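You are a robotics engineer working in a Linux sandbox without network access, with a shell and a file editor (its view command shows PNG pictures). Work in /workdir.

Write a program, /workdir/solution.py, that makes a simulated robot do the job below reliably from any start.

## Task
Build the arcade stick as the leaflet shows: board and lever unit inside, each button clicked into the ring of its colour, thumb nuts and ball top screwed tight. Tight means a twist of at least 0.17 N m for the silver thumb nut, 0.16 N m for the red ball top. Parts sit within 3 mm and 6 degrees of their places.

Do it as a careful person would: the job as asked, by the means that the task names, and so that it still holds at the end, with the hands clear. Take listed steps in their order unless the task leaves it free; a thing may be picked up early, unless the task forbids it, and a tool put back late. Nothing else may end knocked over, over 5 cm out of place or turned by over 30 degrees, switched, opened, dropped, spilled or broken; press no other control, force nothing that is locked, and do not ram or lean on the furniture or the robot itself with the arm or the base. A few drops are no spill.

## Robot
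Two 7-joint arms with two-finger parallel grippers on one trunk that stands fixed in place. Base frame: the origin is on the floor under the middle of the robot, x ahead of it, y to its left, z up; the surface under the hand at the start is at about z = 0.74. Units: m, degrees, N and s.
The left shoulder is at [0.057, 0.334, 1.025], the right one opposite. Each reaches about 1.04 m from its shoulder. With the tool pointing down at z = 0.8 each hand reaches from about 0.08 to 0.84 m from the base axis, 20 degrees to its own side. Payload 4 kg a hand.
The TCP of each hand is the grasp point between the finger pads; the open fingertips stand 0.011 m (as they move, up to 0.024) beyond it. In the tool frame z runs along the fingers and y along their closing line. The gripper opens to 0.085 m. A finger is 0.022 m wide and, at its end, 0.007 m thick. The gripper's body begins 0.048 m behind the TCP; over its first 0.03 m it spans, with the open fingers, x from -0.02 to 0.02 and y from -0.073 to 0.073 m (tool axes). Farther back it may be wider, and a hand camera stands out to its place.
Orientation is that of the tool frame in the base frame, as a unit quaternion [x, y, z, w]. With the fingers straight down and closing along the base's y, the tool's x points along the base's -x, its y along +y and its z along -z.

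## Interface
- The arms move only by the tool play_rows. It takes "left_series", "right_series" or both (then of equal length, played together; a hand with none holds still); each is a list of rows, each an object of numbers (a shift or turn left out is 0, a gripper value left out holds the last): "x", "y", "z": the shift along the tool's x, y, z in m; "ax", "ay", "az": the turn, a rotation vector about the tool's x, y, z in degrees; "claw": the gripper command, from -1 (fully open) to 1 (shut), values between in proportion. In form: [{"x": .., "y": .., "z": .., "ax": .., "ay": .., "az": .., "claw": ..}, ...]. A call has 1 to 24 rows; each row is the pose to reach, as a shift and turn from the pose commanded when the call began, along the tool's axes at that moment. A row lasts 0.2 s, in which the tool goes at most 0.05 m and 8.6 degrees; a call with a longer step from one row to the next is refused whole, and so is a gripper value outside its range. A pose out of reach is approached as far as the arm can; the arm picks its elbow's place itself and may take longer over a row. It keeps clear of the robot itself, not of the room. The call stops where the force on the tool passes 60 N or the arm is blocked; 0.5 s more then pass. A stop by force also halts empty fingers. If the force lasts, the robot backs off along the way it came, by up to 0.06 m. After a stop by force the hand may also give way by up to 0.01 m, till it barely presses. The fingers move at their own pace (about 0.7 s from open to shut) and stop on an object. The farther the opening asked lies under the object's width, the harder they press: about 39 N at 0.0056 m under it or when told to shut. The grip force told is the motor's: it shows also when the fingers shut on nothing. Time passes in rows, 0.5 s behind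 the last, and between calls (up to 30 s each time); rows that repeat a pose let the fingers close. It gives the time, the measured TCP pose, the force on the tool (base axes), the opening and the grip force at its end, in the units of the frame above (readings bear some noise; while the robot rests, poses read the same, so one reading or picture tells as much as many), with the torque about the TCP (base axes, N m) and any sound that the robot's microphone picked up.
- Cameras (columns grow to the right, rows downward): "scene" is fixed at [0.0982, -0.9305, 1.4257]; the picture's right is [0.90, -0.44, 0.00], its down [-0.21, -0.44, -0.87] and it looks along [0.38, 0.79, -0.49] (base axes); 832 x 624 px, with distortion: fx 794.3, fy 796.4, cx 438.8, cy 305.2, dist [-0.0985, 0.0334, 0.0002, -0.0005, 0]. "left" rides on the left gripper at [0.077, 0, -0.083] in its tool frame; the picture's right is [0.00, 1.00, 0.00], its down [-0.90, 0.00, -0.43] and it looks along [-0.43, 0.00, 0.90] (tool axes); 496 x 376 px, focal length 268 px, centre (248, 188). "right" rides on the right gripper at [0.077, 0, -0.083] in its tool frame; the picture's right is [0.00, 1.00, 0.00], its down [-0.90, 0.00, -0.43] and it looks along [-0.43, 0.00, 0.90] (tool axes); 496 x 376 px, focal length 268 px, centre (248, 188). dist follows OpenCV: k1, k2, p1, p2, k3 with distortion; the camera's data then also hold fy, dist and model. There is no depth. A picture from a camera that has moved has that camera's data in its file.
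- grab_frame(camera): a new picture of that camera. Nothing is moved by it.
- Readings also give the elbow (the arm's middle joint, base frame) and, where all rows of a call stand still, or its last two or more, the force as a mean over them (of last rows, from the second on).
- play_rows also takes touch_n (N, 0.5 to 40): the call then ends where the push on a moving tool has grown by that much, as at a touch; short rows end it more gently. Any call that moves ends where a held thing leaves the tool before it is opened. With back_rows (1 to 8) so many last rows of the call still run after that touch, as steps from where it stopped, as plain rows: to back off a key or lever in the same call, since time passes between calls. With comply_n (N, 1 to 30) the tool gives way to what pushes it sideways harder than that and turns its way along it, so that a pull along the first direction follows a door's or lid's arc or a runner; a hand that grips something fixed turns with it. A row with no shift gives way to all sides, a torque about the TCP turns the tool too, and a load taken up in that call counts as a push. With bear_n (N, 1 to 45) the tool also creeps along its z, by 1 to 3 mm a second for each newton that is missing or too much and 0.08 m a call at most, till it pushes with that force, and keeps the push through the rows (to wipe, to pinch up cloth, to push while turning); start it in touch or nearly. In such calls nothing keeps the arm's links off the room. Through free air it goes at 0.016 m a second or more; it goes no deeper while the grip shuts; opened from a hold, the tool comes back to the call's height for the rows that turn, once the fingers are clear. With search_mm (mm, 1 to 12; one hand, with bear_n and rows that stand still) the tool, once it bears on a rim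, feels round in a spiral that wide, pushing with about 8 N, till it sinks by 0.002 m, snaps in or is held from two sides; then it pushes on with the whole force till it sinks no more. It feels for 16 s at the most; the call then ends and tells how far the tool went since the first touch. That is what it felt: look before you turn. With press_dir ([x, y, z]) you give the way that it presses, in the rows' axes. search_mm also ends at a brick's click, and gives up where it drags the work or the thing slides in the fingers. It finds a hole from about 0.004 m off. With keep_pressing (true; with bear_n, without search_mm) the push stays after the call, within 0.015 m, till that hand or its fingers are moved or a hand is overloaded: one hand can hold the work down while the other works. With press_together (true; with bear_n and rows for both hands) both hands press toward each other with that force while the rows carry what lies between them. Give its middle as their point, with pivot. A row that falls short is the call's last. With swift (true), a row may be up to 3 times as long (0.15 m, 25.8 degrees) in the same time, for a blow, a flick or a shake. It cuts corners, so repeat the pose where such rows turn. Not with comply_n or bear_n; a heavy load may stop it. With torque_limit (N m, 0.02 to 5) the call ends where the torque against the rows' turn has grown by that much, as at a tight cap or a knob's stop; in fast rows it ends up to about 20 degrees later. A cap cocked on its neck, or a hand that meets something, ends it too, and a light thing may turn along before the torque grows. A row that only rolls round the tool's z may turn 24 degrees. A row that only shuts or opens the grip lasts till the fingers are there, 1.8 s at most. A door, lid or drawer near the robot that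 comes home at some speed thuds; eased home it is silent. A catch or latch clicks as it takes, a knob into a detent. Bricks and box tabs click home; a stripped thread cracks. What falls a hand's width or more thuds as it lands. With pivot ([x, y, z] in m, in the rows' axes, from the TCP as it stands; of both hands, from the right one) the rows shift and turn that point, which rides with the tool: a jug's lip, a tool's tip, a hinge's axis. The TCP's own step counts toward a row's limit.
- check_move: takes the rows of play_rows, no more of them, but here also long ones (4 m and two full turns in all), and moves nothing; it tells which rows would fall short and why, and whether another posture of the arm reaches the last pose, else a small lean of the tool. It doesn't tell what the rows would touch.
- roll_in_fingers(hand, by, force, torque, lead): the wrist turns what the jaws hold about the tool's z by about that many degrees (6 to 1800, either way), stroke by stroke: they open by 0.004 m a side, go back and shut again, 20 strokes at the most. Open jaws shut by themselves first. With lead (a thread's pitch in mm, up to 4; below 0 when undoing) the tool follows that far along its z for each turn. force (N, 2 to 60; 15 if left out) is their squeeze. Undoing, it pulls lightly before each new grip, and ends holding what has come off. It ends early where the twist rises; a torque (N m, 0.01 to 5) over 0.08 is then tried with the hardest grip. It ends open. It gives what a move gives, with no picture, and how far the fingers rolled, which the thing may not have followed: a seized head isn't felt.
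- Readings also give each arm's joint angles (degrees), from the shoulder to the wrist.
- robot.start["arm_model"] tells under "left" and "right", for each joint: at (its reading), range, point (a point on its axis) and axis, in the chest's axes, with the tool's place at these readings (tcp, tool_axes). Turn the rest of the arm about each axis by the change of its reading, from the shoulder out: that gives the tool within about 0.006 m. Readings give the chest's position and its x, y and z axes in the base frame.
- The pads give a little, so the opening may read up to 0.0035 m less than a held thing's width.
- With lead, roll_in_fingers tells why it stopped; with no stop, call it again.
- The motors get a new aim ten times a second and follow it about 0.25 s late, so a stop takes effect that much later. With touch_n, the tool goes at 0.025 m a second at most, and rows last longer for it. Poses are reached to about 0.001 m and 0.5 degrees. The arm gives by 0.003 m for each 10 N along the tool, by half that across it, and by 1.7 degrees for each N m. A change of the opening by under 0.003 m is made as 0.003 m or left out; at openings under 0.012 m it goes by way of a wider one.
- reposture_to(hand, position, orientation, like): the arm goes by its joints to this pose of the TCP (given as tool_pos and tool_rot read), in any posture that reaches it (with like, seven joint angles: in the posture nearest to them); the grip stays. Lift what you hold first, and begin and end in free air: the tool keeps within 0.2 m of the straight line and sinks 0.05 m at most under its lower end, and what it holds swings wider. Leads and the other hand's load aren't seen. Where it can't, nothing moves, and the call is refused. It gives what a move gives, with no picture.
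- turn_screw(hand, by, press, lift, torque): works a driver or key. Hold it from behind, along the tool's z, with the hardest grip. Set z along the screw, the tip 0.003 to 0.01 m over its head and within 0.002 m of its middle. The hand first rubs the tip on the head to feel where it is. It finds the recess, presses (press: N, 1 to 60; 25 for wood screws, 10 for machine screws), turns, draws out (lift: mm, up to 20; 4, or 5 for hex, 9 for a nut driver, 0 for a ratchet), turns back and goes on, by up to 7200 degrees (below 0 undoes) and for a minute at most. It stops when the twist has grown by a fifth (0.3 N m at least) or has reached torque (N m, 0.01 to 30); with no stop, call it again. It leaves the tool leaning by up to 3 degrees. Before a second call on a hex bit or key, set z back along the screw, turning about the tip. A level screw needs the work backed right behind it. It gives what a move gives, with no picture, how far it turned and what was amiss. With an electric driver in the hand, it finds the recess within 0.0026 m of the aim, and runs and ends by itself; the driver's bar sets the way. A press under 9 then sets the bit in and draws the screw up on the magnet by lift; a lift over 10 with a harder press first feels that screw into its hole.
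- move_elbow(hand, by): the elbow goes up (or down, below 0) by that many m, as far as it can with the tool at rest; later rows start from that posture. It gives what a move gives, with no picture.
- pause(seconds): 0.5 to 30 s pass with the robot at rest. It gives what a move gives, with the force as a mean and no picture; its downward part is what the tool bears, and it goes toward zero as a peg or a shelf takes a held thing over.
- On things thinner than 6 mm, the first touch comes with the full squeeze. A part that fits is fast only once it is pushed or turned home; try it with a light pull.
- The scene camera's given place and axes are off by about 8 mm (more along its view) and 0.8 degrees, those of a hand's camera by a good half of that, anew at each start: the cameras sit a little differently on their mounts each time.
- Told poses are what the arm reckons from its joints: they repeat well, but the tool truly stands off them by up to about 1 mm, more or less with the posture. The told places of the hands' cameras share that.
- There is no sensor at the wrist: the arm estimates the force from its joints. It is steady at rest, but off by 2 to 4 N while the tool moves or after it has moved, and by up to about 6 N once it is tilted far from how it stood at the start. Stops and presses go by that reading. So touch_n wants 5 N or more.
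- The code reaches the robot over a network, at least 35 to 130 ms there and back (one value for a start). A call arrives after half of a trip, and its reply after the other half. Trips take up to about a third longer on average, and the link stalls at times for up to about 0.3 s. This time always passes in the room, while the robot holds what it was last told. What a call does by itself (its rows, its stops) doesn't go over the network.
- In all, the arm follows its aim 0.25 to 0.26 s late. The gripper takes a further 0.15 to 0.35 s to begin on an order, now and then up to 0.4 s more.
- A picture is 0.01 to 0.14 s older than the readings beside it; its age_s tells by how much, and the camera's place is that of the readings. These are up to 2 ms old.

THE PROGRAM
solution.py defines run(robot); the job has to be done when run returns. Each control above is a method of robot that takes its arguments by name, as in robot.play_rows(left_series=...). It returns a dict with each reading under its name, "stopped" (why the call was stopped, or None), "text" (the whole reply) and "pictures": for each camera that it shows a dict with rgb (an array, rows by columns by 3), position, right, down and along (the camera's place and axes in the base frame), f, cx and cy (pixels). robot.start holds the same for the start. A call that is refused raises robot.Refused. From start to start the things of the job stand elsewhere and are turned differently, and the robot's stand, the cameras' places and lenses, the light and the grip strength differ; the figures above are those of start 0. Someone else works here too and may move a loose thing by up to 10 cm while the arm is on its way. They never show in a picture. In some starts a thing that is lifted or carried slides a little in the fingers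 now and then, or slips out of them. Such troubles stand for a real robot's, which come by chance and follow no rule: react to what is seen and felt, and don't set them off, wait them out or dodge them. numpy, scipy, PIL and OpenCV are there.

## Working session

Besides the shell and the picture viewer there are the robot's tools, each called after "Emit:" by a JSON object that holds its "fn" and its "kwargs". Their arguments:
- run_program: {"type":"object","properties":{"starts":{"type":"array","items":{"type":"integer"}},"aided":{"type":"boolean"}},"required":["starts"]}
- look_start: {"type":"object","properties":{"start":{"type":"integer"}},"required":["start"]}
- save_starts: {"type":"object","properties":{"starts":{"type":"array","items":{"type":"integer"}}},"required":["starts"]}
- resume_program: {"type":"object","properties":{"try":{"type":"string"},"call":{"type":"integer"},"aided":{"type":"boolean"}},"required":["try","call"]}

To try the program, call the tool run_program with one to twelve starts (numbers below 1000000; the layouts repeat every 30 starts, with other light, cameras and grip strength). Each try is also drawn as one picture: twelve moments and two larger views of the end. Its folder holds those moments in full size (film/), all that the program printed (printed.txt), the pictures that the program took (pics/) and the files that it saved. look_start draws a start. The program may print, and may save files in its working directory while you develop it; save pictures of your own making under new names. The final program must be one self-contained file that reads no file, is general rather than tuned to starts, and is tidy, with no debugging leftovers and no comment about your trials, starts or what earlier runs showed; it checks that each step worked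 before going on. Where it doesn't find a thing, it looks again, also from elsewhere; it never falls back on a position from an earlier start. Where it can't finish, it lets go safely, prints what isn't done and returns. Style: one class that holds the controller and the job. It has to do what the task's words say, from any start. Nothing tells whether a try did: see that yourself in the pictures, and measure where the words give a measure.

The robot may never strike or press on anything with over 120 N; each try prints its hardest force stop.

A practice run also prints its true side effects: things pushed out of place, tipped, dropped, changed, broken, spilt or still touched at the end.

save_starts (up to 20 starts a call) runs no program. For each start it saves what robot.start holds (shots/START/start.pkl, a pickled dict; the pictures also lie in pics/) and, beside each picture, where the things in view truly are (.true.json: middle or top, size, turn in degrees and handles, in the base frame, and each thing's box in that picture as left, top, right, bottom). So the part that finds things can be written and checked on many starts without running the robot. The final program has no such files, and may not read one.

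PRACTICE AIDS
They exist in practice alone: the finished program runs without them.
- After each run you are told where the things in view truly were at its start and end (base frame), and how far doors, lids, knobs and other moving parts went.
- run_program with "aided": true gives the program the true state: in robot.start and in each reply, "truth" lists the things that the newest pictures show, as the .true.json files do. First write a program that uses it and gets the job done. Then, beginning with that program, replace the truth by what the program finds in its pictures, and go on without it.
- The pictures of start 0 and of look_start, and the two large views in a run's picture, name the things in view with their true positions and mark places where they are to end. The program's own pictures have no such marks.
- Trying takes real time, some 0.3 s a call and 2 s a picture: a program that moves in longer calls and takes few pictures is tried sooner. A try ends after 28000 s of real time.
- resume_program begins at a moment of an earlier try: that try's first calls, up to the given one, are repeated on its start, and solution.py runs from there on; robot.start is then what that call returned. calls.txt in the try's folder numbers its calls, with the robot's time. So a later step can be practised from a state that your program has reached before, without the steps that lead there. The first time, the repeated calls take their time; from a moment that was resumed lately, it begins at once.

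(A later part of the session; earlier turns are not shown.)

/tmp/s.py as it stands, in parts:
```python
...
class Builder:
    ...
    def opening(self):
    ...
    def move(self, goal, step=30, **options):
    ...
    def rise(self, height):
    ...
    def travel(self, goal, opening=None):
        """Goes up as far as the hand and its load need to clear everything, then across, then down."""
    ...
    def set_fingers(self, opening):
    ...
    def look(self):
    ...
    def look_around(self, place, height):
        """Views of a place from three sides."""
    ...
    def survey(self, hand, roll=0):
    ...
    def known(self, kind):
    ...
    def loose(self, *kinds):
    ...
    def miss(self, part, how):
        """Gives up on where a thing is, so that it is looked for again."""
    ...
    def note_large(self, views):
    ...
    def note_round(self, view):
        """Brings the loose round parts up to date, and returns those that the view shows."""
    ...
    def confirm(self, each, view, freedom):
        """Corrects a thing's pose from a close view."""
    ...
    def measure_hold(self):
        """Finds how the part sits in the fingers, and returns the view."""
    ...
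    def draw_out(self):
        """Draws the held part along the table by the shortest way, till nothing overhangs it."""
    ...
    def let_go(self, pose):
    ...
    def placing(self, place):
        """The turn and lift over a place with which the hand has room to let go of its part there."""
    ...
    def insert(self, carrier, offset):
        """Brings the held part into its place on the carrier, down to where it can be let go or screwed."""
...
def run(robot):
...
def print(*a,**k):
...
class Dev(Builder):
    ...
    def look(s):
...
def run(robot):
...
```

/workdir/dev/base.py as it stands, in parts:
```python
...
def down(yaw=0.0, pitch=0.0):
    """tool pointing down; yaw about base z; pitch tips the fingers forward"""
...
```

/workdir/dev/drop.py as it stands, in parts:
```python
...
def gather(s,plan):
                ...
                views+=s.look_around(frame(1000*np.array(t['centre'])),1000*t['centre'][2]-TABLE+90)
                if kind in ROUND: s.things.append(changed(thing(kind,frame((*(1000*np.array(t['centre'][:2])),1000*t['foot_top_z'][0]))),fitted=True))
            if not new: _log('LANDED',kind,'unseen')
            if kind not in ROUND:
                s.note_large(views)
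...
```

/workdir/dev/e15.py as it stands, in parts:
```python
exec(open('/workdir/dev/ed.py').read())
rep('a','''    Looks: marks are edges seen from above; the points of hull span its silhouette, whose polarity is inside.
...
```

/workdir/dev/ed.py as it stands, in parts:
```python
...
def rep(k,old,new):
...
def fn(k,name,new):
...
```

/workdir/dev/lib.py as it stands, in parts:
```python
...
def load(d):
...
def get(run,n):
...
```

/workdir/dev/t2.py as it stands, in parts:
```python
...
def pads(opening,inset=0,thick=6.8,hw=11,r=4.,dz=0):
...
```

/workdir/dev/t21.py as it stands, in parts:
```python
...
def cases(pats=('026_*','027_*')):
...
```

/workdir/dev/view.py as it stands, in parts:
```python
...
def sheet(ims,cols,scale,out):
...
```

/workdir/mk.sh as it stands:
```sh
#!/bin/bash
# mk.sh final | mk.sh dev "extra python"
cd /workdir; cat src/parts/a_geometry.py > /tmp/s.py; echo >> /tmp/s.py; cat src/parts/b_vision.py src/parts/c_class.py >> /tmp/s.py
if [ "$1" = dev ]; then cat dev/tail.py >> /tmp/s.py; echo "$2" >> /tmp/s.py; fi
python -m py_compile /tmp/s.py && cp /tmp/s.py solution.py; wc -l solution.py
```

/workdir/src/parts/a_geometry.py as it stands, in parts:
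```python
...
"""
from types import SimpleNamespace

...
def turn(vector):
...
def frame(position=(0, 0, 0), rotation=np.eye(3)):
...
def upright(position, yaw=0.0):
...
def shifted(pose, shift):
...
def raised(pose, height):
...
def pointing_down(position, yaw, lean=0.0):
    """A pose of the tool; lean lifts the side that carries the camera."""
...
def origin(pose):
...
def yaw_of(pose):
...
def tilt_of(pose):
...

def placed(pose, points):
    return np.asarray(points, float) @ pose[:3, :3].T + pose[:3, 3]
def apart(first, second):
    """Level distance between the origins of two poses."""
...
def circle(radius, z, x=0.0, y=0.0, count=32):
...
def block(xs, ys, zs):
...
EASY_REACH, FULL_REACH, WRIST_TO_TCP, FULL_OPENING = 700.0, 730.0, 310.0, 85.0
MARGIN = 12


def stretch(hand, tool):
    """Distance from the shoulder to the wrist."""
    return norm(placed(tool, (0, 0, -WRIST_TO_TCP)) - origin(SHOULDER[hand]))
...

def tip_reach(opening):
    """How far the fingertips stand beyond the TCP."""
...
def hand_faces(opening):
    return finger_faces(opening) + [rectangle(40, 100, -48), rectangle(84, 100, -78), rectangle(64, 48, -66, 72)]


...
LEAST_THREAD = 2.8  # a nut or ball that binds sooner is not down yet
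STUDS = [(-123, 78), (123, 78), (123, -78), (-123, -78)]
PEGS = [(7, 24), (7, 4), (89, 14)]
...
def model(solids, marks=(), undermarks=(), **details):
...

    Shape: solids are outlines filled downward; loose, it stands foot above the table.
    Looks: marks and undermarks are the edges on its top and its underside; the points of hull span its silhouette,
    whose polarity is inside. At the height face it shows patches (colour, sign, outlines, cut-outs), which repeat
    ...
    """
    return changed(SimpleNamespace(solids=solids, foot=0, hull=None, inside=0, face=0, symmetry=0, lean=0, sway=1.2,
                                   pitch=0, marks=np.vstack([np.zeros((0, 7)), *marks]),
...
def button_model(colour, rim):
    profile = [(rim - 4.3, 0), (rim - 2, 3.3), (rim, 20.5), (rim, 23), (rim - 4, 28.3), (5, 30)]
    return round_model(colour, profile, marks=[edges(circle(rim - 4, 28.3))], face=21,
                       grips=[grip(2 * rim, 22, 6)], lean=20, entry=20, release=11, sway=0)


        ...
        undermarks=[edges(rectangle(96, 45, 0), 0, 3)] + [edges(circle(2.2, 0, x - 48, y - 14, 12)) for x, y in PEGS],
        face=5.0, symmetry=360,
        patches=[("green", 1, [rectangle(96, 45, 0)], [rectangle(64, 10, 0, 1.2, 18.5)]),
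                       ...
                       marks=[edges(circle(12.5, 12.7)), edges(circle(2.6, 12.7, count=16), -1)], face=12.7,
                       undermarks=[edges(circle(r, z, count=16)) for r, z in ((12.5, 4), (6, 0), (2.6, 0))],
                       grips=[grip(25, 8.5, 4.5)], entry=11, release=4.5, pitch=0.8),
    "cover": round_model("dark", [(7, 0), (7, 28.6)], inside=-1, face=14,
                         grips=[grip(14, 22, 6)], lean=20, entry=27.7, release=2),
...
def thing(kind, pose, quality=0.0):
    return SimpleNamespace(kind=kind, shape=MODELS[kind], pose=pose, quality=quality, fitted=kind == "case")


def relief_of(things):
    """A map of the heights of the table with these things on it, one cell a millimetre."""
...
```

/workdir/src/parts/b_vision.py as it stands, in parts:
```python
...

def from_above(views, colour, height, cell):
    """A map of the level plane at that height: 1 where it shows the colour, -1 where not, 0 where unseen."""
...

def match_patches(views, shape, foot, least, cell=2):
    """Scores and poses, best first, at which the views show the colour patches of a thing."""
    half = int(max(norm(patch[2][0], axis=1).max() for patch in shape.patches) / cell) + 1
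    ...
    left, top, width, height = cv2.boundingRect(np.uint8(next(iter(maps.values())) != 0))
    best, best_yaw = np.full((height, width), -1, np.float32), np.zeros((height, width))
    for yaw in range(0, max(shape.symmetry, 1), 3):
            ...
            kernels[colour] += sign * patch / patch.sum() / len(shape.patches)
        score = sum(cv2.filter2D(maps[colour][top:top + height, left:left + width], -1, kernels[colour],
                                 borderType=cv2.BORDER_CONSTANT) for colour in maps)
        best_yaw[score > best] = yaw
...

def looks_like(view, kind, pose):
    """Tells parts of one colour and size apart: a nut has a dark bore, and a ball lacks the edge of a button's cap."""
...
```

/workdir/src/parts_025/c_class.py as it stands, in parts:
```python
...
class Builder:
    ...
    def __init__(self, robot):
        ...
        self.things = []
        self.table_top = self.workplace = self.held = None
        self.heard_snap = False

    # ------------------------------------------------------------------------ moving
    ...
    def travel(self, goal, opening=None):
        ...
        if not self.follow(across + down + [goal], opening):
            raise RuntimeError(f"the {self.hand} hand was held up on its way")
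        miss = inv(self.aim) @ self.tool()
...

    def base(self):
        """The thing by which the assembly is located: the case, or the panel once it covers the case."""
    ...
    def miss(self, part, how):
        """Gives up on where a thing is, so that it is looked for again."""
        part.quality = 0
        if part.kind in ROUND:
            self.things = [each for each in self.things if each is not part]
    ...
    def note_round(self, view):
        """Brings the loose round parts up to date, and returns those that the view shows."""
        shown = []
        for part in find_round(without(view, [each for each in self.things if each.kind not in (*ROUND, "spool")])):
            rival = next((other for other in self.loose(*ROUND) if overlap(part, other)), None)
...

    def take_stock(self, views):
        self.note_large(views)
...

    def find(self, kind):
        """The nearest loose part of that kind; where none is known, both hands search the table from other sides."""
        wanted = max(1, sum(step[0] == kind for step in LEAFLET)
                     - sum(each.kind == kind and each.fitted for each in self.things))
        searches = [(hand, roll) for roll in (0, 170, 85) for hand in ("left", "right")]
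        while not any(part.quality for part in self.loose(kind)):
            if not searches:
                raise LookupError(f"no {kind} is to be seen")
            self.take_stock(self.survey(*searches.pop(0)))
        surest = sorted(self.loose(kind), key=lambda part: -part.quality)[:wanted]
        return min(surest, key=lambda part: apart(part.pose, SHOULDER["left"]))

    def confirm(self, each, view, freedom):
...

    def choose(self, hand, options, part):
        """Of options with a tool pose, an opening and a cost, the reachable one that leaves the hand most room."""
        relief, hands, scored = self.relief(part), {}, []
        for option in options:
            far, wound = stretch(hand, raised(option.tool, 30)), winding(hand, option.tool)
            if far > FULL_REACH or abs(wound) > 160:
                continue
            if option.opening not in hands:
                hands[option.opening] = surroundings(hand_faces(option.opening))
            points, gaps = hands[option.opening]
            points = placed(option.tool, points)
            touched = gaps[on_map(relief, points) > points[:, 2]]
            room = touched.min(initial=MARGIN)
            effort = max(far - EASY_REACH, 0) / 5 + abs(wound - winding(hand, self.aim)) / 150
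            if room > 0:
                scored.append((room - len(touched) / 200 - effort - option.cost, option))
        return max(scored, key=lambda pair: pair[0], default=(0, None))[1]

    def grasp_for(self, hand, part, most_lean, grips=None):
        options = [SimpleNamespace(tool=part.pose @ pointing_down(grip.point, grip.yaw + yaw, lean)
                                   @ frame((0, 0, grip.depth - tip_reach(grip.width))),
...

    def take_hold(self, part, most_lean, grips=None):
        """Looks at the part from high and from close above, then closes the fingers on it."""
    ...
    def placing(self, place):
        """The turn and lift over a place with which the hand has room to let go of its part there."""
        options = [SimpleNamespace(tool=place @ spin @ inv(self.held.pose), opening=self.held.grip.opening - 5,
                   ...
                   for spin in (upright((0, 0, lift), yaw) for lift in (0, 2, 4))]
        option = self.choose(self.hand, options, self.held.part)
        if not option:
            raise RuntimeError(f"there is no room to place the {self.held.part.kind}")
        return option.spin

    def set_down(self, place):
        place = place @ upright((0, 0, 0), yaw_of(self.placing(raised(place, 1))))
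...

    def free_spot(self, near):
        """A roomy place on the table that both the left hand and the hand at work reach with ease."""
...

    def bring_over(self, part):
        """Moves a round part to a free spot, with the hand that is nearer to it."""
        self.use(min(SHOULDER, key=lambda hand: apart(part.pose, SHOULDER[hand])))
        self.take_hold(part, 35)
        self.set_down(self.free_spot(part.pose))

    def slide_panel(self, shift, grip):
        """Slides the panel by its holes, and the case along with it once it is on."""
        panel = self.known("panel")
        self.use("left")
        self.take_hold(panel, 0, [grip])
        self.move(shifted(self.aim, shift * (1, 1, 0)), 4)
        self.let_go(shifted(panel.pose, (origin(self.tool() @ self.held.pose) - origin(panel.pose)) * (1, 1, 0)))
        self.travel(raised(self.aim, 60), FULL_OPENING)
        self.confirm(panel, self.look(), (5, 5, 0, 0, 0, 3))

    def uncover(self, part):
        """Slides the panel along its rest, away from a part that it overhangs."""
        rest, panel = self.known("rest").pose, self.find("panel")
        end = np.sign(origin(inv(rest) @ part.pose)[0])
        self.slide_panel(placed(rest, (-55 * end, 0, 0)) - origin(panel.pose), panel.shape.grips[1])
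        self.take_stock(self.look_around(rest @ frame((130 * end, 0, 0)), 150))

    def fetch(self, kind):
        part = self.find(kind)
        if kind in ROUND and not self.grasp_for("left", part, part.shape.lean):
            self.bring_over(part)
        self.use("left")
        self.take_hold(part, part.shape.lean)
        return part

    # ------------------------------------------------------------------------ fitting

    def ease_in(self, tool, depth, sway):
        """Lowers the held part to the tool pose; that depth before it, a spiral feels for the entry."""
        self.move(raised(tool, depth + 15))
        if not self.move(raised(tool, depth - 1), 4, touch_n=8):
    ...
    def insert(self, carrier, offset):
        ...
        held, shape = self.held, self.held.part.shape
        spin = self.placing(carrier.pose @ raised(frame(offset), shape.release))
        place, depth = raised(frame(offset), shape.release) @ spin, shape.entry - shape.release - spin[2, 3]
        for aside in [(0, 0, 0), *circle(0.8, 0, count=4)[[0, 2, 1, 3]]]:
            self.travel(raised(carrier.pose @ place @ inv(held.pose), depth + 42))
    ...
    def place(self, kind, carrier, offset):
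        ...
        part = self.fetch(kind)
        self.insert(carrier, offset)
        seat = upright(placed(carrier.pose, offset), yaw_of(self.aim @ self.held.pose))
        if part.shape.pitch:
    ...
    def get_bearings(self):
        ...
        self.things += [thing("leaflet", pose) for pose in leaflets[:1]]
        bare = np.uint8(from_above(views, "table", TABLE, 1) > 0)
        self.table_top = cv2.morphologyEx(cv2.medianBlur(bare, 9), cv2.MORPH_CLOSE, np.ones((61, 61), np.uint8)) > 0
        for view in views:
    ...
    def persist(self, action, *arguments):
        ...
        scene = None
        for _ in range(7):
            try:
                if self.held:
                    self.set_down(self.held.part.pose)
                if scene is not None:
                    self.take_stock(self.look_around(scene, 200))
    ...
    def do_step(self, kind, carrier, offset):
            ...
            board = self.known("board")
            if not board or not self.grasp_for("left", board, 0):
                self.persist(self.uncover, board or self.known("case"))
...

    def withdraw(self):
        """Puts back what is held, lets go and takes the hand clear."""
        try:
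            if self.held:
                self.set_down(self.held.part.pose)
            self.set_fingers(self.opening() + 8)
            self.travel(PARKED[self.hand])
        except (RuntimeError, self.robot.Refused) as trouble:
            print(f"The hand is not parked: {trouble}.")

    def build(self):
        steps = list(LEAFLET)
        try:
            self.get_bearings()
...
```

```bash
cd /workdir && cat > dev/e16.py <<'E'
exec(open('/workdir/dev/ed.py').read())
# ---- geometry and models
rep('a','''def placed(pose, points):''','''def lean_of(tool):
    return np.degrees(np.arctan2(tool[2, 0], -tool[2, 2]))


def placed(pose, points):''')
rep('a','''MARGIN = 12
''','''MARGIN = 12

# How the hand may lean against a toppled part to take it, and how it then leans to set the part down.
TIPPING = {**{lean: lean for lean in range(-30, 61, 5)}, -90: 0, 90: 0, 150: 60, 180: 0}
''')
rep('a','''def tip_reach(opening):''','''def workable(hand, tool):
    """Whether the arm can take a pose and rise from it; a hand that leans far has to point away from the shoulder."""
    far, wound, lean = stretch(hand, raised(tool, 30)), abs(winding(hand, tool)), lean_of(tool)
    return far <= FULL_REACH and (-34 < lean < 38 and wound <= 160 or 0 < lean < 64 and wound < 35 and far > 320)


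def backed_off(tool, way):
    """The pose drawn upward between the planes of its finger pads."""
    up = np.array([0, 0, 1]) - tool[:3, 1] * tool[2, 1]
    return shifted(tool, way * up / norm(up))


def tip_reach(opening):''')
rep('a','''    return finger_faces(opening) + [rectangle(40, 100, -48), rectangle(84, 100, -78), rectangle(64, 48, -66, 72)]
''','''    return finger_faces(opening) + [rectangle(40, 100, -48), rectangle(64, 48, -66, 72), rectangle(84, 100, -78),
                                    rectangle(84, 84, -125), rectangle(84, 84, -175)]
''')
rep('a','''marks=[edges(circle(rim - 4, 28.3))], face=21,
''','''marks=[edges(circle(rim - 4, 28.3))], face=21,
                       undermarks=[edges(circle(*profile[0]))], tilts=ANY_TILT,
''')
rep('a','''STUDS = [''','''ANY_TILT = (0, 40, 90, 180)
STUDS = [''')
rep('a','''    Shape: solids are outlines filled downward; loose, it stands foot above the table.
''','''    Shape: solids are outlines filled downward. Loose, it stands foot above the table; fallen, it has one of its tilts.
''')
rep('a','foot=0, hull=None,','foot=0, tilts=(0, 15), hull=None,')
rep('a','grips=[grip(25, 8.5, 4.5)],','tilts=ANY_TILT, grips=[grip(25, 8.5, 4.5)],')
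rep('a','inside=-1, face=14,','inside=-1, face=14, tilts=(0, 90),')
rep('a','face=5.0, symmetry=360,','face=5.0, symmetry=360, tilts=(0, 20, 180),')
rep('a','quality=quality, fitted=kind == "case")','quality=quality, fitted=kind == "case",\n                           fallen=False)')
rep('a','''def relief_of(things):''','''def gripping(pose, grip, yaw=0, lean=0, floor=-np.inf):
    """The pose of the tool that holds a thing by a grip, with the fingertips kept above the floor."""
    tool = pose @ pointing_down(grip.point, grip.yaw + yaw, lean) @ frame((0, 0, grip.depth - tip_reach(grip.width)))
    return raised(tool, max(0, floor + 0.5 - placed(tool, np.vstack(finger_faces(grip.width)))[:, 2].min()))


def relief_of(things):''')
# ---- vision
rep('b','''def looks_like(''','''def evidence(fit):
    return fit.seen * (fit.support - 0.5)


def likely_spots(views, shape, table_top):
    """Poses at any height over the table, best first, at which the views show the colours of a part."""
    matches = [match for height in (0, 20, 40, 57) for match in match_patches(views, shape, TABLE + height, 0)]
    spots = []
    for _, pose in sorted(matches, key=lambda match: -match[0]):
        if on_map(table_top, origin(pose)) and all(apart(pose, other) > 20 for other in spots):
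            spots.append(pose)
    return spots


def fit_fallen(views, shape, spot, relief):
    """The best fit of a part that lies about that spot, tipped any way."""
    middle = (0, 0, np.vstack(shape.solids)[:, 2].max() / 2)
    starts = [upright(placed(spot, middle), yaw_of(spot) + yaw) @ inv(frame(middle, turn(tip)))
              for yaw in range(0, max(shape.symmetry, 1), 180)
              for tilt in shape.tilts for tip in circle(tilt, 0, count=1 if tilt in (0, 180) else 4 if tilt < 30 else 8)]
    return max((fit_edges(views, shape, start, (5, 5, 5, 10, 10, 10), relief, FAR) for start in starts), key=evidence)


def looks_like(''')
# ---- class
rep('c','''self.workplace = self.held = None
        self.heard_snap = False
''','''self.workplace = self.held = self.sought = None
        self.heard_snap, self.knocks = False, 0
''')
rep('c','''            raise RuntimeError(f"the {self.hand} hand was held up on its way")''','''            self.knocks += bool(self.readings["stopped"])
            raise (RuntimeError if self.knocks < 2 else LookupError)(f"the {self.hand} hand was held up on its way")''')
rep('c','''        part.quality = 0
        if part.kind in ROUND:''','''        part.quality, self.sought = 0, part.kind
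        if part.kind in ROUND:''')
rep('c','''    def base(self):''','''    def wanted(self, kind):
        """How many parts of that kind are still to be fitted."""
        return sum(step[0] == kind for step in LEAFLET) - sum(each.kind == kind and each.fitted for each in self.things)

    def lacking(self, kind):
        return sum(part.quality > 0 for part in self.loose(kind)) < self.wanted(kind)

    def base(self):''')
rep('c','''        shown = []
        for part in find_round(without(view, [each for each in self.things if each.kind not in (*ROUND, "spool")])):''',
'''        shown, others = [], [each for each in self.things if each.fallen or each.kind not in (*ROUND, "spool")]
        for part in find_round(without(view, others)):''')
fn('c','take_stock','''
    def note_fallen(self, kind, views):
        """Looks for a lost part that may lie any way and on anything, and examines the likeliest spots from close."""
        part = thing(kind, frame()) if kind in ROUND else self.known(kind)
        shape, relief = part.shape, self.relief(part)
        others = [each for each in self.things if each is not part and each.kind not in ("case", "panel", "rest", "spool")]
        views = [without(view, others) for view in views]
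        spots = likely_spots(views, shape, self.table_top | (relief > TABLE))[:8 if kind in ROUND else 2]
        fits = sorted((fit_fallen(views, shape, spot, relief) for spot in spots), key=evidence, reverse=True)
        for pose in [fit.pose for fit in fits[:3] if evidence(fit) > 0]:
            views = [without(view, others) for view in self.look_around(pose, pose[2, 3] - TABLE + 110)]
            fit = fit_fallen(views, shape, pose, relief)
            if fit.seen > 90 and fit.support > 0.68:
                level = tilt_of(fit.pose) < (8 if kind in ROUND else 2)
                part.pose, part.quality = upright(origin(fit.pose), yaw_of(fit.pose)) if level else fit.pose, 2
                part.fallen = not level or abs(part.pose[2, 3] - TABLE - shape.foot) > 3
                if not part.fallen:
                    part.pose[2, 3] = TABLE + shape.foot
                if kind in ROUND:
                    self.things.append(part)
                return

    def take_stock(self, views):
        if self.lacking(self.sought):
            self.note_fallen(self.sought, views)
        self.note_large(views)
        for view in views:
            self.note_round(view)
''')
fn('c','find','''
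    def find(self, kind):
        """The next loose part of that kind; where none is known, both hands search the table from other sides."""
        searches = [(hand, roll) for roll in (0, 170, 85) for hand in ("left", "right")]
        while not any(part.quality for part in self.loose(kind)):
            if not searches:
                raise LookupError(f"no {kind} is to be seen")
            self.sought = kind
            self.take_stock(self.survey(*searches.pop(0)))
        surest = sorted(self.loose(kind), key=lambda part: -part.quality)[:self.wanted(kind)]
        return min(surest, key=lambda part: (not part.fallen, apart(part.pose, SHOULDER["left"])))
''')
rep('c','''        part = thing(kind, frame()) if kind in ROUND else self.known(kind)
''','''        part = kind not in ROUND and self.known(kind) or thing(kind, frame())
''')
rep('c','''                if kind in ROUND:
                    self.things.append(part)
''','''                self.things = [each for each in self.things if each is not part] + [part]
''')
fn('c','choose','''
    def choose(self, hand, options, part):
        """Of options with a tool pose, an opening and a cost, the workable one that leaves the hand most room."""
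        relief, hands, scored = self.relief(part), {}, []
        for option in options:
            tool = option.tool
            if not workable(hand, tool) or abs(tool[2, 1]) > 0.6:
                continue
            if option.opening not in hands:
                hands[option.opening] = surroundings(hand_faces(option.opening))
            points, gaps = hands[option.opening]
            points = placed(tool, points)
            touched = gaps[on_map(relief, points) > points[:, 2]]
            room = touched.min(initial=MARGIN)
            effort = (max(stretch(hand, raised(tool, 30)) - EASY_REACH, 0) / 5 + 30 * abs(tool[2, 1])
                      + abs(winding(hand, tool) - winding(hand, self.aim)) / 150)
            if room > 0:
                scored.append((room - len(touched) / 200 - effort - option.cost, option))
        return max(scored, key=lambda pair: pair[0], default=(0, None))[1]
''')
fn('c','grasp_for','''
    def grasp_for(self, hand, part, leans, grips=None):
        small = part.kind in ROUND
        floor = on_map(relief_of([self.known("panel")]), origin(part.pose)) if small and part.fallen else TABLE
        options = [SimpleNamespace(tool=gripping(part.pose, grip, yaw, lean, floor), opening=grip.opening,
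                                   cost=grip.cost + abs(lean) / 2, grip=grip, lean=lean)
                   for grip in grips or part.shape.grips for lean in leans for yaw in range(0, 360, 10 if small else 360)]
        return self.choose(hand, options, part)
''')
fn('c','take_hold','''
    def take_hold(self, part, leans, grips=None):
        """Looks at the part from high and from close above, then closes the fingers on it."""
        kind = part.kind
        for height in (100, 35):
            grasp = self.grasp_for(self.hand, part, leans, grips)
            if not grasp:
                raise RuntimeError(f"there is no room to take the {kind}")
            self.travel(backed_off(grasp.tool, height), grasp.opening)
            view, relative = self.look(), inv(part.pose) @ grasp.tool
            if kind in ROUND and height == 100 and not part.fallen:
                if not any(each is part for each in self.note_round(view)):
                    self.miss(part, "is not where it was")
                if part.kind != kind:
                    raise RuntimeError(f"what seemed a {kind} is a {part.kind}")
            else:
                self.confirm(part, view, (4, 4, 0, 0, 0, 0 if kind in ROUND else 2))
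        tool = part.pose @ relative
        self.move(within_reach(self.hand, backed_off(tool, 28)))
        if not self.move(tool, 5, touch_n=8):
            self.miss(part, "could not be reached, as the fingers met something")
        self.set_fingers(0)
        if abs(self.opening() - grasp.grip.width) > 3:
            self.set_fingers(grasp.opening)
            self.miss(part, "did not come between the fingers as it should")
        self.held = SimpleNamespace(part=part, grip=grasp.grip, lean=grasp.lean, pose=inv(self.tool()) @ part.pose)
        if kind in ROUND and on_map(self.relief(), placed(tool, (44, 0, 0))) > part.pose[2, 3] + 30:
            self.rise(45)
        self.measure_hold()
        if kind != "panel" and not self.known("panel").fitted and part.pose[2, 3] < TABLE + REST_HEIGHT:
            self.draw_out()
''')
rep('c','''        """The turn and lift over a place with which the hand has room to let go of its part there."""''','''        """The turn and lift over a place with which the hand has room to let go of its part there, or None."""''')
rep('c','''        option = self.choose(self.hand, options, self.held.part)
        if not option:
            raise RuntimeError(f"there is no room to place the {self.held.part.kind}")
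        return option.spin
''','''        return self.choose(self.hand, options, self.held.part)
''')
fn('c','set_down','''
    def set_down(self, places):
        """Sets the held part down at the first of these places that leaves the hand room."""
        for place in places:
            option = self.placing(raised(place, 1))
            if option:
                place = place @ upright((0, 0, 0), yaw_of(option.spin))
                tool = place @ inv(self.held.pose)
                self.travel(raised(tool, 40))
                self.move(raised(tool, 0.7), 5, touch_n=7)
                return self.let_go(place)
        raise RuntimeError(f"there is no room to set the {self.held.part.kind} down")
''')
fn('c','free_spot','''
    def free_spots(self, near):
        """Roomy places on the table, best first, that both the left hand and the hand at work reach with ease."""
        taken = np.maximum(self.relief(), relief_of([thing("case", self.workplace)])) > TABLE
        size = norm(np.vstack(self.held.part.shape.solids)[:, :2], axis=1).max()
        spots = block(*(MAP_CORNER[k] + np.arange(0, MAP_SIZE[k], 5) for k in (0, 1)), [TABLE])
        room = on_map(room_in(self.table_top & ~taken), spots) - size
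        score = np.minimum(room, 38) - norm(spots - origin(near), axis=1) / 30 - 1000 * (room < 10)
        for hand in ("left", self.hand):
            score -= np.maximum(norm((spots - origin(SHOULDER[hand]))[:, :2], axis=1) + 15 - EASY_REACH, 0)
        return [frame(spot) for spot in spots[np.argsort(-score)[:3000:30]]]
''')
fn('c','bring_over','''
    def bring_over(self, part):
        """Moves a round part to a free spot with the nearer hand, and tips a toppled one toward standing."""
        self.use(min(SHOULDER, key=lambda hand: apart(part.pose, SHOULDER[hand])))
        toppled = tilt_of(part.pose) > 20
        self.take_hold(part, TIPPING if toppled else range(0, 36, 5))
        if toppled:
            tool = pointing_down((0, 0, 0), 0, TIPPING[self.held.lean])
            hull = placed(tool @ self.held.pose, np.vstack([part.shape.hull, (0, 0, 0)]))
            self.held.pose = inv(tool) @ frame((*hull.mean(axis=0)[:2], hull[:, 2].min()))
        self.set_down(self.free_spots(part.pose))
        if part.fallen:
            self.miss(part, "had fallen and was set down anew")

    def turn_over(self, board):
        """Passes a board that lies upside down from the left hand to the right, which sets it down right way up."""
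        self.use("left")
        self.take_hold(board, [180], board.shape.grips[:2])
        self.travel(pointing_down((500, 50, 940), 90, 90))
        self.measure_hold()
        first, self.held = self.held, None
        board.pose = self.tool() @ first.pose
        second = changed(first.grip, point=placed(upright(first.grip.point, first.grip.yaw), (28, 0, 0)))
        tool = gripping(board.pose, second, 180)
        self.switch_to("right")
        self.travel(tool @ frame((0, 0, -80)), second.opening)
        self.move(tool, 10)
        self.set_fingers(0)
        self.switch_to("left")
        self.set_fingers(first.grip.opening)
        self.move(self.aim @ frame((0, 0, -100)))
        self.use("right")
        self.held = changed(first, grip=second, pose=inv(self.tool()) @ board.pose)
        self.set_down([spot @ upright((0, 0, 0), yaw) for spot in self.free_spots(board.pose) for yaw in (0, 90, 180)])
        board.fallen = False
''')
fn('c','use','''
    def switch_to(self, hand):
        self.hand = hand
        self.aim = self.tool()

    def use(self, hand):
        if hand != self.hand:
            self.travel(PARKED[self.hand])
            self.switch_to(hand)
''')
rep('c','self.take_hold(panel, 0, [grip])','self.take_hold(panel, [0], [grip])')
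fn('c','fetch','''
    def fetch(self, kind):
        part = self.find(kind)
        leans = range(0, part.shape.lean + 1, 5)
        if kind in ROUND and (tilt_of(part.pose) > 20 or not self.grasp_for("left", part, leans)):
            self.bring_over(part)
        elif tilt_of(part.pose) > 90:
            self.turn_over(part)
        self.use("left")
        self.take_hold(part, leans)
        return part
''')
rep('c','''        spin = self.placing(carrier.pose @ raised(frame(offset), shape.release))
        place, depth = raised(frame(offset), shape.release) @ spin, shape.entry - shape.release - spin[2, 3]
''','''        option = self.placing(carrier.pose @ raised(frame(offset), shape.release))
        if not option:
            raise RuntimeError(f"there is no room to fit the {held.part.kind}")
        place, depth = raised(frame(offset), shape.release) @ option.spin, shape.entry - shape.release - option.spin[2, 3]
''')
rep('c','''        self.insert(carrier, offset)
''','''        if not part.shape.pitch or apart(part.pose, carrier.pose @ frame(offset)) > 2:
            self.insert(carrier, offset)
''')
rep('c','self.set_down(self.held.part.pose)\n                if scene','self.put_back()\n                if scene')
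rep('c','for _ in range(7):','for _ in range(10):')
rep('c','self.grasp_for("left", board, 0)','self.grasp_for("left", board, [0])')
rep('c','''    def bring_over(self''','''    def put_back(self):
        """Sets the held part down where it was taken from; one that was not level there goes to a free spot."""
        pose = self.held.part.pose
        self.set_down([pose] if tilt_of(pose) < 5 or self.held.part.kind == "panel" else self.free_spots(pose))

    def bring_over(self''')
fn('c','withdraw','''
    def withdraw(self):
        """Puts back what is held, or else lowers it where it is; then lets go and takes the hand clear."""
        with suppress(RuntimeError, LookupError, self.robot.Refused):
            if self.held:
                self.put_back()
        with suppress(RuntimeError, LookupError, self.robot.Refused):
            if self.held:
                self.move(raised(self.aim, TABLE - self.aim[2, 3]), 5, touch_n=7)
                self.held = None
            self.set_fingers(self.opening() + 8)
            self.travel(PARKED[self.hand])
''')
rep('a','from types import','from contextlib import suppress\nfrom types import')
E
python dev/e16.py && cat > dev/t24.py <<'E'
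# offline test of note_fallen's logic
import sys; sys.path.insert(0,'/workdir/dev')
from t21 import *
from multiprocessing import Pool
cv2.setNumThreads(1)
def top_of(c):
    f=glob.glob(f'/workdir/runs/027_start{c.run[9:]}/step2.pkl')
    if f: return pickle.load(open(f[0],'rb'))[1]['table_top']
    t=np.zeros(MAP_SIZE[::-1],bool); t[300:1450,200:700]=1; return t
def one(c):
    shape=MODELS[c.kind]; out=f'{c.run[2]}_{c.run[-2:]} {c.n} {c.kind[:6]} t{c.tilt} z{c.c[2]-740:.0f}'; t0=time.time()
    mid=(0,0,np.vstack(shape.solids)[:,2].max()/2); vs=[get(c.run,n) for n in c.wide]
    things=[t for t in vs[0].things if t.kind!=c.kind or c.kind in ROUND]; relief=relief_of(things); others=[t for t in things if t.kind not in('case','panel','rest','spool')]
    vs=[without(v,others) for v in vs]
    spots=likely_spots(vs,shape,top_of(c)|(relief>TABLE)); ks=[k for k,p in enumerate(spots) if norm(p[:2,3]-c.c[:2])<20][:1]
    fits=sorted((fit_fallen(vs,shape,p,relief) for p in spots[:8 if c.kind in ROUND else 2]),key=evidence,reverse=True)
    k=next((k for k,f in enumerate(fits) if norm(placed(f.pose,mid)-c.c)<20),None)
    if k is None: return out+f' MISSED spot{ks} of {len(spots)}'
    g=fits[k]; f=fit_fallen([without(get(c.run,n),others) for n in c.close],shape,g.pose,relief); e=norm(placed(f.pose,mid)-c.c)
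    ok=k<3 and evidence(g)>0 and f.seen>90 and f.support>.68 and e<2 and abs(tilt_of(f.pose)-c.tilt)<6
    return out+f' spot{ks} k{k} ev{evidence(g):.0f} | e{e:.1f} t{tilt_of(f.pose):.0f} n{f.seen} s{f.support:.2f} {time.time()-t0:.0f}s '+('ok' if ok else 'BAD')
if __name__=='__main__':
    cs=[c for c in cases() if len(sys.argv)<2 or any(k in c.kind for k in sys.argv[1:])]
    with Pool(2) as p: R=p.map(one,sorted(cs,key=lambda c:c.kind),1)
    print('\n'.join(r for r in R if not r.endswith('ok') or ' k0 ' not in r)); print(sum(r.endswith('ok') for r in R),'of',len(R)); open('/tmp/t24.txt','w').write('\n'.join(R))
E
./mk.sh dev "" && time python dev/t24.py
```

```text
1341 solution.py
7_31 305 blue b t38 z63 MISSED spot[8] of 29
7_41 312 blue b t38 z63 spot[3] k0 ev87 | e3.2 t71 n220 s0.63 2s BAD
7_31 331 cover t0 z71 MISSED spot[11] of 21
6_t0 67 lever t0 z40 spot[0] k0 ev178 | e5.1 t17 n377 s0.20 1s BAD
6_32 44 lever t68 z39 MISSED spot[] of 27
6_35 43 lever t85 z46 MISSED spot[2] of 32
6_38 43 lever t0 z40 MISSED spot[] of 11
7_31 87 nut t0 z6 spot[0] k1 ev66 | e0.6 t1 n252 s0.97 2s ok
7_31 114 nut t0 z68 spot[0] k1 ev94 | e0.7 t1 n252 s0.97 2s ok
7_31 139 nut t0 z68 spot[1] k1 ev57 | e0.7 t1 n252 s0.94 2s ok
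7_32 118 nut t180 z63 spot[3] k0 ev75 | e2.3 t13 n252 s0.72 2s BAD
7_41 91 nut t0 z63 MISSED spot[10] of 28
7_41 145 nut t0 z63 MISSED spot[] of 26
7_48 117 nut t90 z12 MISSED spot[11] of 23
6_32 97 panel t13 z42 MISSED spot[] of 15
6_38 94 panel t0 z24 MISSED spot[] of 15
6_41 148 panel t4 z23 MISSED spot[] of 15
7_31 201 red bu t36 z64 MISSED spot[9] of 31
7_41 234 red bu t0 z72 MISSED spot[22] of 24
7_41 365 washer t0 z58 MISSED spot[8] of 27
41 of 58
real	1m51.118s
user	3m36.280s
sys	0m0.409s
```

```bash
cd /workdir && cat > dev/e17.py <<'E'
exec(open('/workdir/dev/ed.py').read())
rep('b','''def match_patches(views, shape, foot, least, cell=2):
    """Scores and poses, best first, at which the views show the colour patches of a thing."""''','''def match_patches(views, shape, foot, least, unseen=0, cell=2):
    """Scores and poses, best first, at which the views show the colour patches of a thing."""''')
rep('b','''    best, best_yaw = np.full''','''    maps = {colour: np.where(votes == 0, unseen, votes)[top:top + height, left:left + width]
            for colour, votes in maps.items()}
    best, best_yaw = np.full''')
rep('b','''        score = sum(cv2.filter2D(maps[colour][top:top + height, left:left + width], -1, kernels[colour],
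                                 borderType=cv2.BORDER_CONSTANT) for colour in maps)''','''        score = sum(cv2.filter2D(maps[colour], -1, kernels[colour], borderType=cv2.BORDER_CONSTANT) for colour in maps)''')
rep('b','TABLE + height, 0)]','TABLE + height, -0.4, -1)]')
rep('b','for start in starts), key','for start in [spot, *starts]), key')
E
python dev/e17.py; time python dev/t24.py; cat > dev/t25.py <<'E'
import sys; sys.path.insert(0,'/workdir/dev')
from t21 import *
for c in cases():
    if c.kind=='nut':
        vs=[get(c.run,n) for n in c.close]; sh=MODELS['nut']; f=fit_fallen(vs,sh,frame(c.c-(0,0,6.35)),None)
        g=fit_edges(vs,sh,f.pose@frame((0,0,16.7),turn([180,0,0])),(5,5,5,10,10,10),None,NEAR); out=[]
        for h in (f,g):
            P=edges(circle(6,0)); cs=[find_edges(v,placed(h.pose,P[:,:3]),P[:,3:6]@h.pose[:3,:3].T,P[:,6],2)[2] for v in vs]
            out.append(f't{tilt_of(h.pose):.0f} s{h.support:.2f} z{placed(h.pose,(0,0,6.35))[2]-c.c[2]:.1f} boss {np.percentile(cs,[50,75,90]).round()}')
        print(c.tilt,*out)
E
python dev/t25.py
```

```text
7_31 331 cover t0 z71 MISSED spot[13] of 25
6_t0 67 lever t0 z40 spot[0] k0 ev178 | e5.1 t17 n377 s0.20 1s BAD
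6_32 44 lever t68 z39 MISSED spot[16] of 23
6_35 43 lever t85 z46 MISSED spot[17] of 38
6_38 43 lever t0 z40 MISSED spot[] of 4
6_41 70 lever t0 z59 MISSED spot[6] of 31
7_31 87 nut t0 z6 spot[0] k1 ev66 | e0.6 t1 n252 s0.97 3s ok
7_31 114 nut t0 z68 spot[0] k1 ev94 | e0.7 t1 n252 s0.97 3s ok
7_31 139 nut t0 z68 spot[1] k1 ev57 | e0.7 t1 n252 s0.95 2s ok
7_41 91 nut t0 z63 MISSED spot[9] of 28
7_41 145 nut t0 z63 MISSED spot[] of 20
7_48 117 nut t90 z12 MISSED spot[] of 12
6_31 177 panel t0 z70 MISSED spot[] of 23
6_32 97 panel t13 z42 MISSED spot[] of 23
6_38 94 panel t0 z24 MISSED spot[] of 15
6_38 121 panel t0 z54 MISSED spot[] of 19
6_41 148 panel t4 z23 MISSED spot[] of 22
7_41 234 red bu t0 z72 MISSED spot[] of 25
43 of 58
0 t2 s0.97 z0.6 boss [ 3.  8. 72.] t178 s0.73 z4.8 boss [3. 5. 9.]
0 t2 s0.97 z0.6 boss [ 3.  9. 46.] t179 s0.69 z4.7 boss [2. 4. 9.]
0 t1 s0.94 z0.7 boss [ 3.  9. 45.] t175 s0.64 z4.8 boss [2. 4. 9.]
0 t3 s0.91 z0.5 boss [ 5.  9. 88.] t176 s0.57 z5.0 boss [4. 4. 6.]
0 t2 s0.92 z1.1 boss [ 3.  5. 39.] t177 s0.61 z5.3 boss [2. 4. 7.]
180 t8 s0.76 z-2.6 boss [ 9. 23. 76.] t179 s0.72 z0.8 boss [ 6. 37. 85.]
0 t1 s0.88 z1.5 boss [ 3.  6. 61.] t174 s0.54 z5.7 boss [2. 4. 9.]
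0 t4 s0.88 z0.7 boss [ 3.  8. 96.] t175 s0.53 z5.1 boss [ 2.  4. 10.]
90 t88 s0.83 z-0.7 boss [32. 45. 64.] t93 s0.62 z-0.2 boss [ 9. 28. 35.]
0 t1 s0.87 z1.0 boss [ 3.  7. 52.] t176 s0.57 z5.2 boss [ 3.  4. 11.]
180 t179 s0.85 z1.0 boss [ 10.  62. 136.] t2 s0.80 z-3.0 boss [10. 39. 74.]
0 t1 s0.95 z0.8 boss [ 3.  7. 22.] t178 s0.64 z5.0 boss [ 2.  4. 11.]
90 t91 s0.69 z-0.6 boss [ 33.  87. 112.] t89 s0.56 z-0.4 boss [13. 30. 47.]
90 t89 s0.81 z-0.6 boss [37. 63. 81.] t91 s0.65 z-0.4 boss [ 6. 19. 47.]
real	1m48.599s
user	3m32.289s
sys	0m0.301s
```

```bash
cd /workdir && cat > dev/t26.py <<'E'
import sys; sys.path.insert(0,'/workdir/dev')
from t21 import *
ims=[]
for c in cases():
    if f'{c.run[-2:]}:{c.n}' in sys.argv[1:]:
        shape=MODELS[c.kind]; vs=[get(c.run,n) for n in c.wide]
        things=[t for t in vs[0].things if t.kind!=c.kind or c.kind in ROUND]; others=[t for t in things if t.kind not in('case','panel','rest','spool')]
        vs=[without(v,others) for v in vs]; print(c.kind,c.c,c.yaw)
        for h in (0,20,40,57): print(h,[(round(float(s),2),*origin(p)[:2].round().tolist(),round(yaw_of(p))) for s,p in match_patches(vs,shape,TABLE+h,-.4,-1)[:3]])
        v=vs[1]; ims.append(v.rgb[...,::-1]//2+v.rgb[...,::-1]//2*v.clear[...,None]); im=np.full_like(v.rgb,90)
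        for k,col in dict(table=(120,180,210),wood=(30,90,150),dark=(0,0,0),purple=(200,0,150),red=(0,0,255),yellow=(0,255,255),green=(0,255,0),blue=(255,0,0),pale=(255,255,255)).items(): im[v.masks[k]]=col
        ims.append(im)
VW.sheet(ims,4,.75,'/workdir/v/a.png')
E
python dev/t26.py 38:94 41:70 41:145 48:117
```

```text
panel [648. 563. 764.] -94.0
0 [(-0.01, 648.0, 558.0, -96), (-0.04, 1028.0, 200.0, 21), (-0.04, 1028.0, 898.0, 108)]
20 [(0.4, 646.0, 562.0, -93), (-0.04, 998.0, 226.0, 21), (-0.04, 318.0, 226.0, -69)]
40 [(-0.04, 968.0, 254.0, 21), (-0.04, 968.0, 840.0, 108), (-0.04, 344.0, 254.0, -69)]
57 [(-0.04, 944.0, 280.0, 21), (-0.04, 944.0, 816.0, 108), (-0.04, 368.0, 280.0, -69)]
lever [586. 370. 799.] -87.0
0 [(0.64, 358.0, 656.0, 3), (0.57, 296.0, 542.0, 15), (0.53, 580.0, 256.0, 9)]
20 [(0.57, 324.0, 528.0, 24), (0.55, 584.0, 284.0, 6), (0.5, 578.0, 368.0, 96)]
40 [(0.59, 606.0, 306.0, 111), (0.57, 348.0, 516.0, 24), (0.44, 578.0, 378.0, 90)]
57 [(0.62, 600.0, 326.0, 120), (0.59, 372.0, 500.0, 24), (0.4, 582.0, 392.0, 108)]
nut [560. 327. 803.] 26.0
0 [(0.44, 378.0, 106.0, 0), (0.4, 390.0, -52.0, 0), (0.39, 368.0, 378.0, 0)]
20 [(0.41, 394.0, 110.0, 0), (0.37, 410.0, -34.0, 0), (0.3, 382.0, 314.0, 0)]
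40 [(0.41, 410.0, 114.0, 0), (0.33, 432.0, -14.0, 0), (0.31, 354.0, 96.0, 0)]
57 [(0.34, 414.0, 230.0, 0), (0.34, 420.0, 118.0, 0), (0.32, 374.0, 110.0, 0)]
nut [439. 203. 752.] -77.0
0 [(0.44, 364.0, -124.0, 0), (0.35, 328.0, 438.0, 0), (0.35, 264.0, 50.0, 0)]
20 [(0.43, 374.0, -100.0, 0), (0.34, 366.0, 20.0, 0), (0.34, 336.0, 406.0, 0)]
40 [(0.38, 382.0, -74.0, 0), (0.32, 378.0, 26.0, 0), (0.32, 342.0, 364.0, 0)]
57 [(0.35, 390.0, -52.0, 0), (0.35, 348.0, 322.0, 0), (0.32, 350.0, 346.0, 0)]
```

View /workdir/v/a.png

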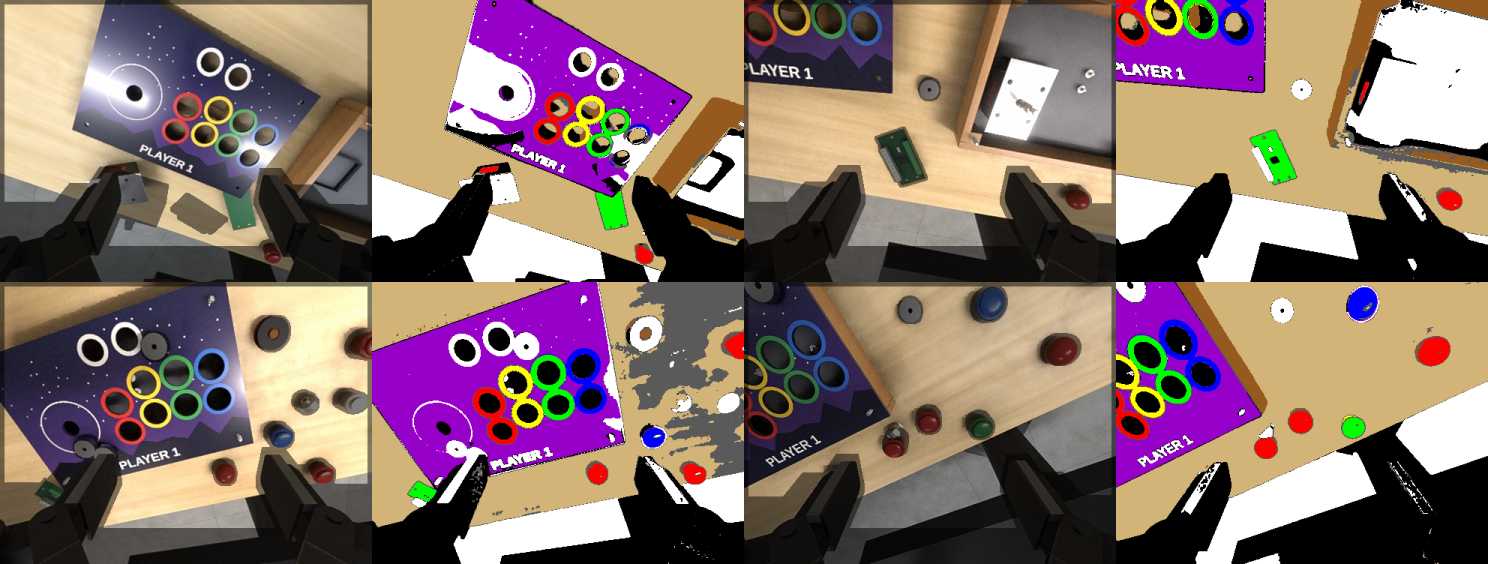

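```bash
cd /workdir && cat > dev/e18.py <<'E'
exec(open('/workdir/dev/ed.py').read())
fn('b','from_above','''
def map_to_picture(view, height, cell):
    """The homography from a map of the level plane at that height to the picture."""
    plane = np.array([[cell, 0, MAP_CORNER[0]], [0, cell, MAP_CORNER[1]], [0, 0, height], [0, 0, 1]])
    lens = np.array([[view.focal, 0, view.centre[0]], [0, view.focal, view.centre[1]], [0, 0, 1]])
    return lens @ (inv(view.camera) @ plane)[:3]


def confined(view, table_top):
    """The view with all that lies beside the table blanked out."""
    table = cv2.warpPerspective(np.uint8(table_top), map_to_picture(view, TABLE, 1), view.clear.shape[::-1])
    return changed(view, clear=view.clear * table)


def from_above(views, colour, height, cell):
    """A map of the level plane at that height: 1 where it shows the colour, -1 where not, 0 where unseen."""
    size, total = (MAP_SIZE[0] // cell, MAP_SIZE[1] // cell), 0
    for view in views:
        votes = np.dstack([view.clear * (2.0 * view.masks[colour] - 1), view.clear]).astype(np.float32)
        total += cv2.warpPerspective(votes, inv(map_to_picture(view, height, cell)), size)
    return total[..., 0] / np.maximum(total[..., 1], 1)
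''')
fn('b','likely_spots','''
def likely_spots(views, shape):
    """Poses at any height, best first, at which the views show the colours of a part."""
    matches = [match for height in (0, 20, 40, 57) for match in match_patches(views, shape, TABLE + height, -0.4, -1)]
    spots = []
    for _, pose in sorted(matches, key=lambda match: -match[0]):
        if all(apart(pose, other) > 20 for other in spots):
            spots.append(pose)
    return spots[:8]
''')
rep('c','''        views = [without(view, others) for view in views]
        spots = likely_spots(views, shape, self.table_top | (relief > TABLE))[:8 if kind in ROUND else 2]
        fits = sorted((fit_fallen(views, shape, spot, relief) for spot in spots), key=evidence, reverse=True)
        for pose in [fit.pose for fit in fits[:3] if evidence(fit) > 0]:''','''        views = [confined(without(view, others), self.table_top) for view in views]
        fits = [fit_fallen(views, shape, spot, relief) for spot in likely_spots(views, shape)]
        for pose in [fit.pose for fit in sorted(fits, key=evidence, reverse=True)[:3] if evidence(fit) > 0]:''')
rep('c','''bare = np.uint8(from_above(views, "table", TABLE, 1) > 0)''','''table = np.uint8((from_above(views, "table", TABLE, 1) > 0) | (self.relief() > TABLE))''')
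rep('c','medianBlur(bare, 9)','medianBlur(table, 9)')
rep('a','[edges(circle(r, z, count=16)) for r, z in ((12.5, 4), (6, 0), (2.6, 0))]','[edges(circle(r, z, count=n)) for r, z, n in ((12.5, 4, 24), (6, 0, 8), (2.6, 0, 16))]')
E
python dev/e18.py; python - <<'E'
s=open('/workdir/dev/t24.py').read()
s=s.replace("vs=[without(v,others) for v in vs]","vs=[confined(without(v,others),top_of(c)) for v in vs]").replace("likely_spots(vs,shape,top_of(c)|(relief>TABLE))","likely_spots(vs,shape)").replace("spots[:8 if c.kind in ROUND else 2]","spots")
s=s.replace("    if f: return pickle.load(open(f[0],'rb'))[1]['table_top']","""    f=f or [g for g in glob.glob('/workdir/runs/02[45]*/step0.pkl') if int(g.split('start')[1].split('/')[0])%30==int(c.run[9:])%30]
    if f:
        d=pickle.load(open(f[0],'rb'))[1]; r=relief_of([SimpleNamespace(**t,shape=MODELS[t['kind']]) for t in d['things']])>TABLE
        return cv2.morphologyEx(np.uint8(d['table_top']|r),cv2.MORPH_CLOSE,np.ones((61,61),np.uint8))>0""")
open('/workdir/dev/t24.py','w').write(s)
E
time python dev/t24.py; python dev/t25.py | sed 's/boss \[[^]]*\]//g'; grep panel /tmp/t24.txt | head -2
```

```text
7_31 331 cover t0 z71 MISSED spot[] of 8
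6_t0 67 lever t0 z40 spot[0] k0 ev178 | e5.1 t17 n377 s0.20 1s BAD
6_32 44 lever t68 z39 MISSED spot[6] of 8
6_35 43 lever t85 z46 spot[1] k2 ev-44 | e10.9 t20 n416 s0.22 1s BAD
6_38 43 lever t0 z40 spot[0] k0 ev181 | e6.1 t16 n394 s0.16 1s BAD
7_31 87 nut t0 z6 spot[0] k1 ev66 | e0.6 t1 n252 s0.97 2s ok
7_31 114 nut t0 z68 spot[0] k1 ev94 | e0.7 t1 n252 s0.97 2s ok
7_31 139 nut t0 z68 spot[1] k1 ev57 | e0.7 t1 n252 s0.95 2s ok
7_41 145 nut t0 z63 MISSED spot[] of 8
6_31 177 panel t0 z70 MISSED spot[] of 8
6_38 121 panel t0 z54 MISSED spot[] of 8
7_41 234 red bu t0 z72 MISSED spot[] of 8
49 of 58
0 t2 s0.97 z0.6  t179 s0.81 z4.6 
0 t2 s0.97 z0.6  t179 s0.79 z4.6 
0 t1 s0.94 z0.7  t179 s0.73 z4.7 
0 t3 s0.91 z0.5  t177 s0.67 z4.8 
0 t2 s0.92 z1.1  t178 s0.70 z5.2 
180 t179 s0.77 z0.8  t3 s0.70 z-3.0 
0 t1 s0.88 z1.5  t177 s0.66 z5.6 
0 t4 s0.88 z0.7  t176 s0.61 z4.9 
90 t87 s0.81 z-0.7  t93 s0.65 z-0.4 
0 t1 s0.87 z1.0  t178 s0.65 z5.1 
180 t179 s0.86 z1.0  t1 s0.79 z-3.0 
0 t1 s0.95 z0.8  t179 s0.78 z4.9 
90 t91 s0.69 z-0.5  t90 s0.66 z-0.4 
90 t89 s0.79 z-0.7  t91 s0.69 z-0.5 
6_t0 144 panel t14 z42 spot[0] k0 ev1360 | e0.5 t14 n2462 s0.97 12s ok
6_31 177 panel t0 z70 MISSED spot[] of 8
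real	1m41.162s
user	3m19.058s
sys	0m0.451s
```

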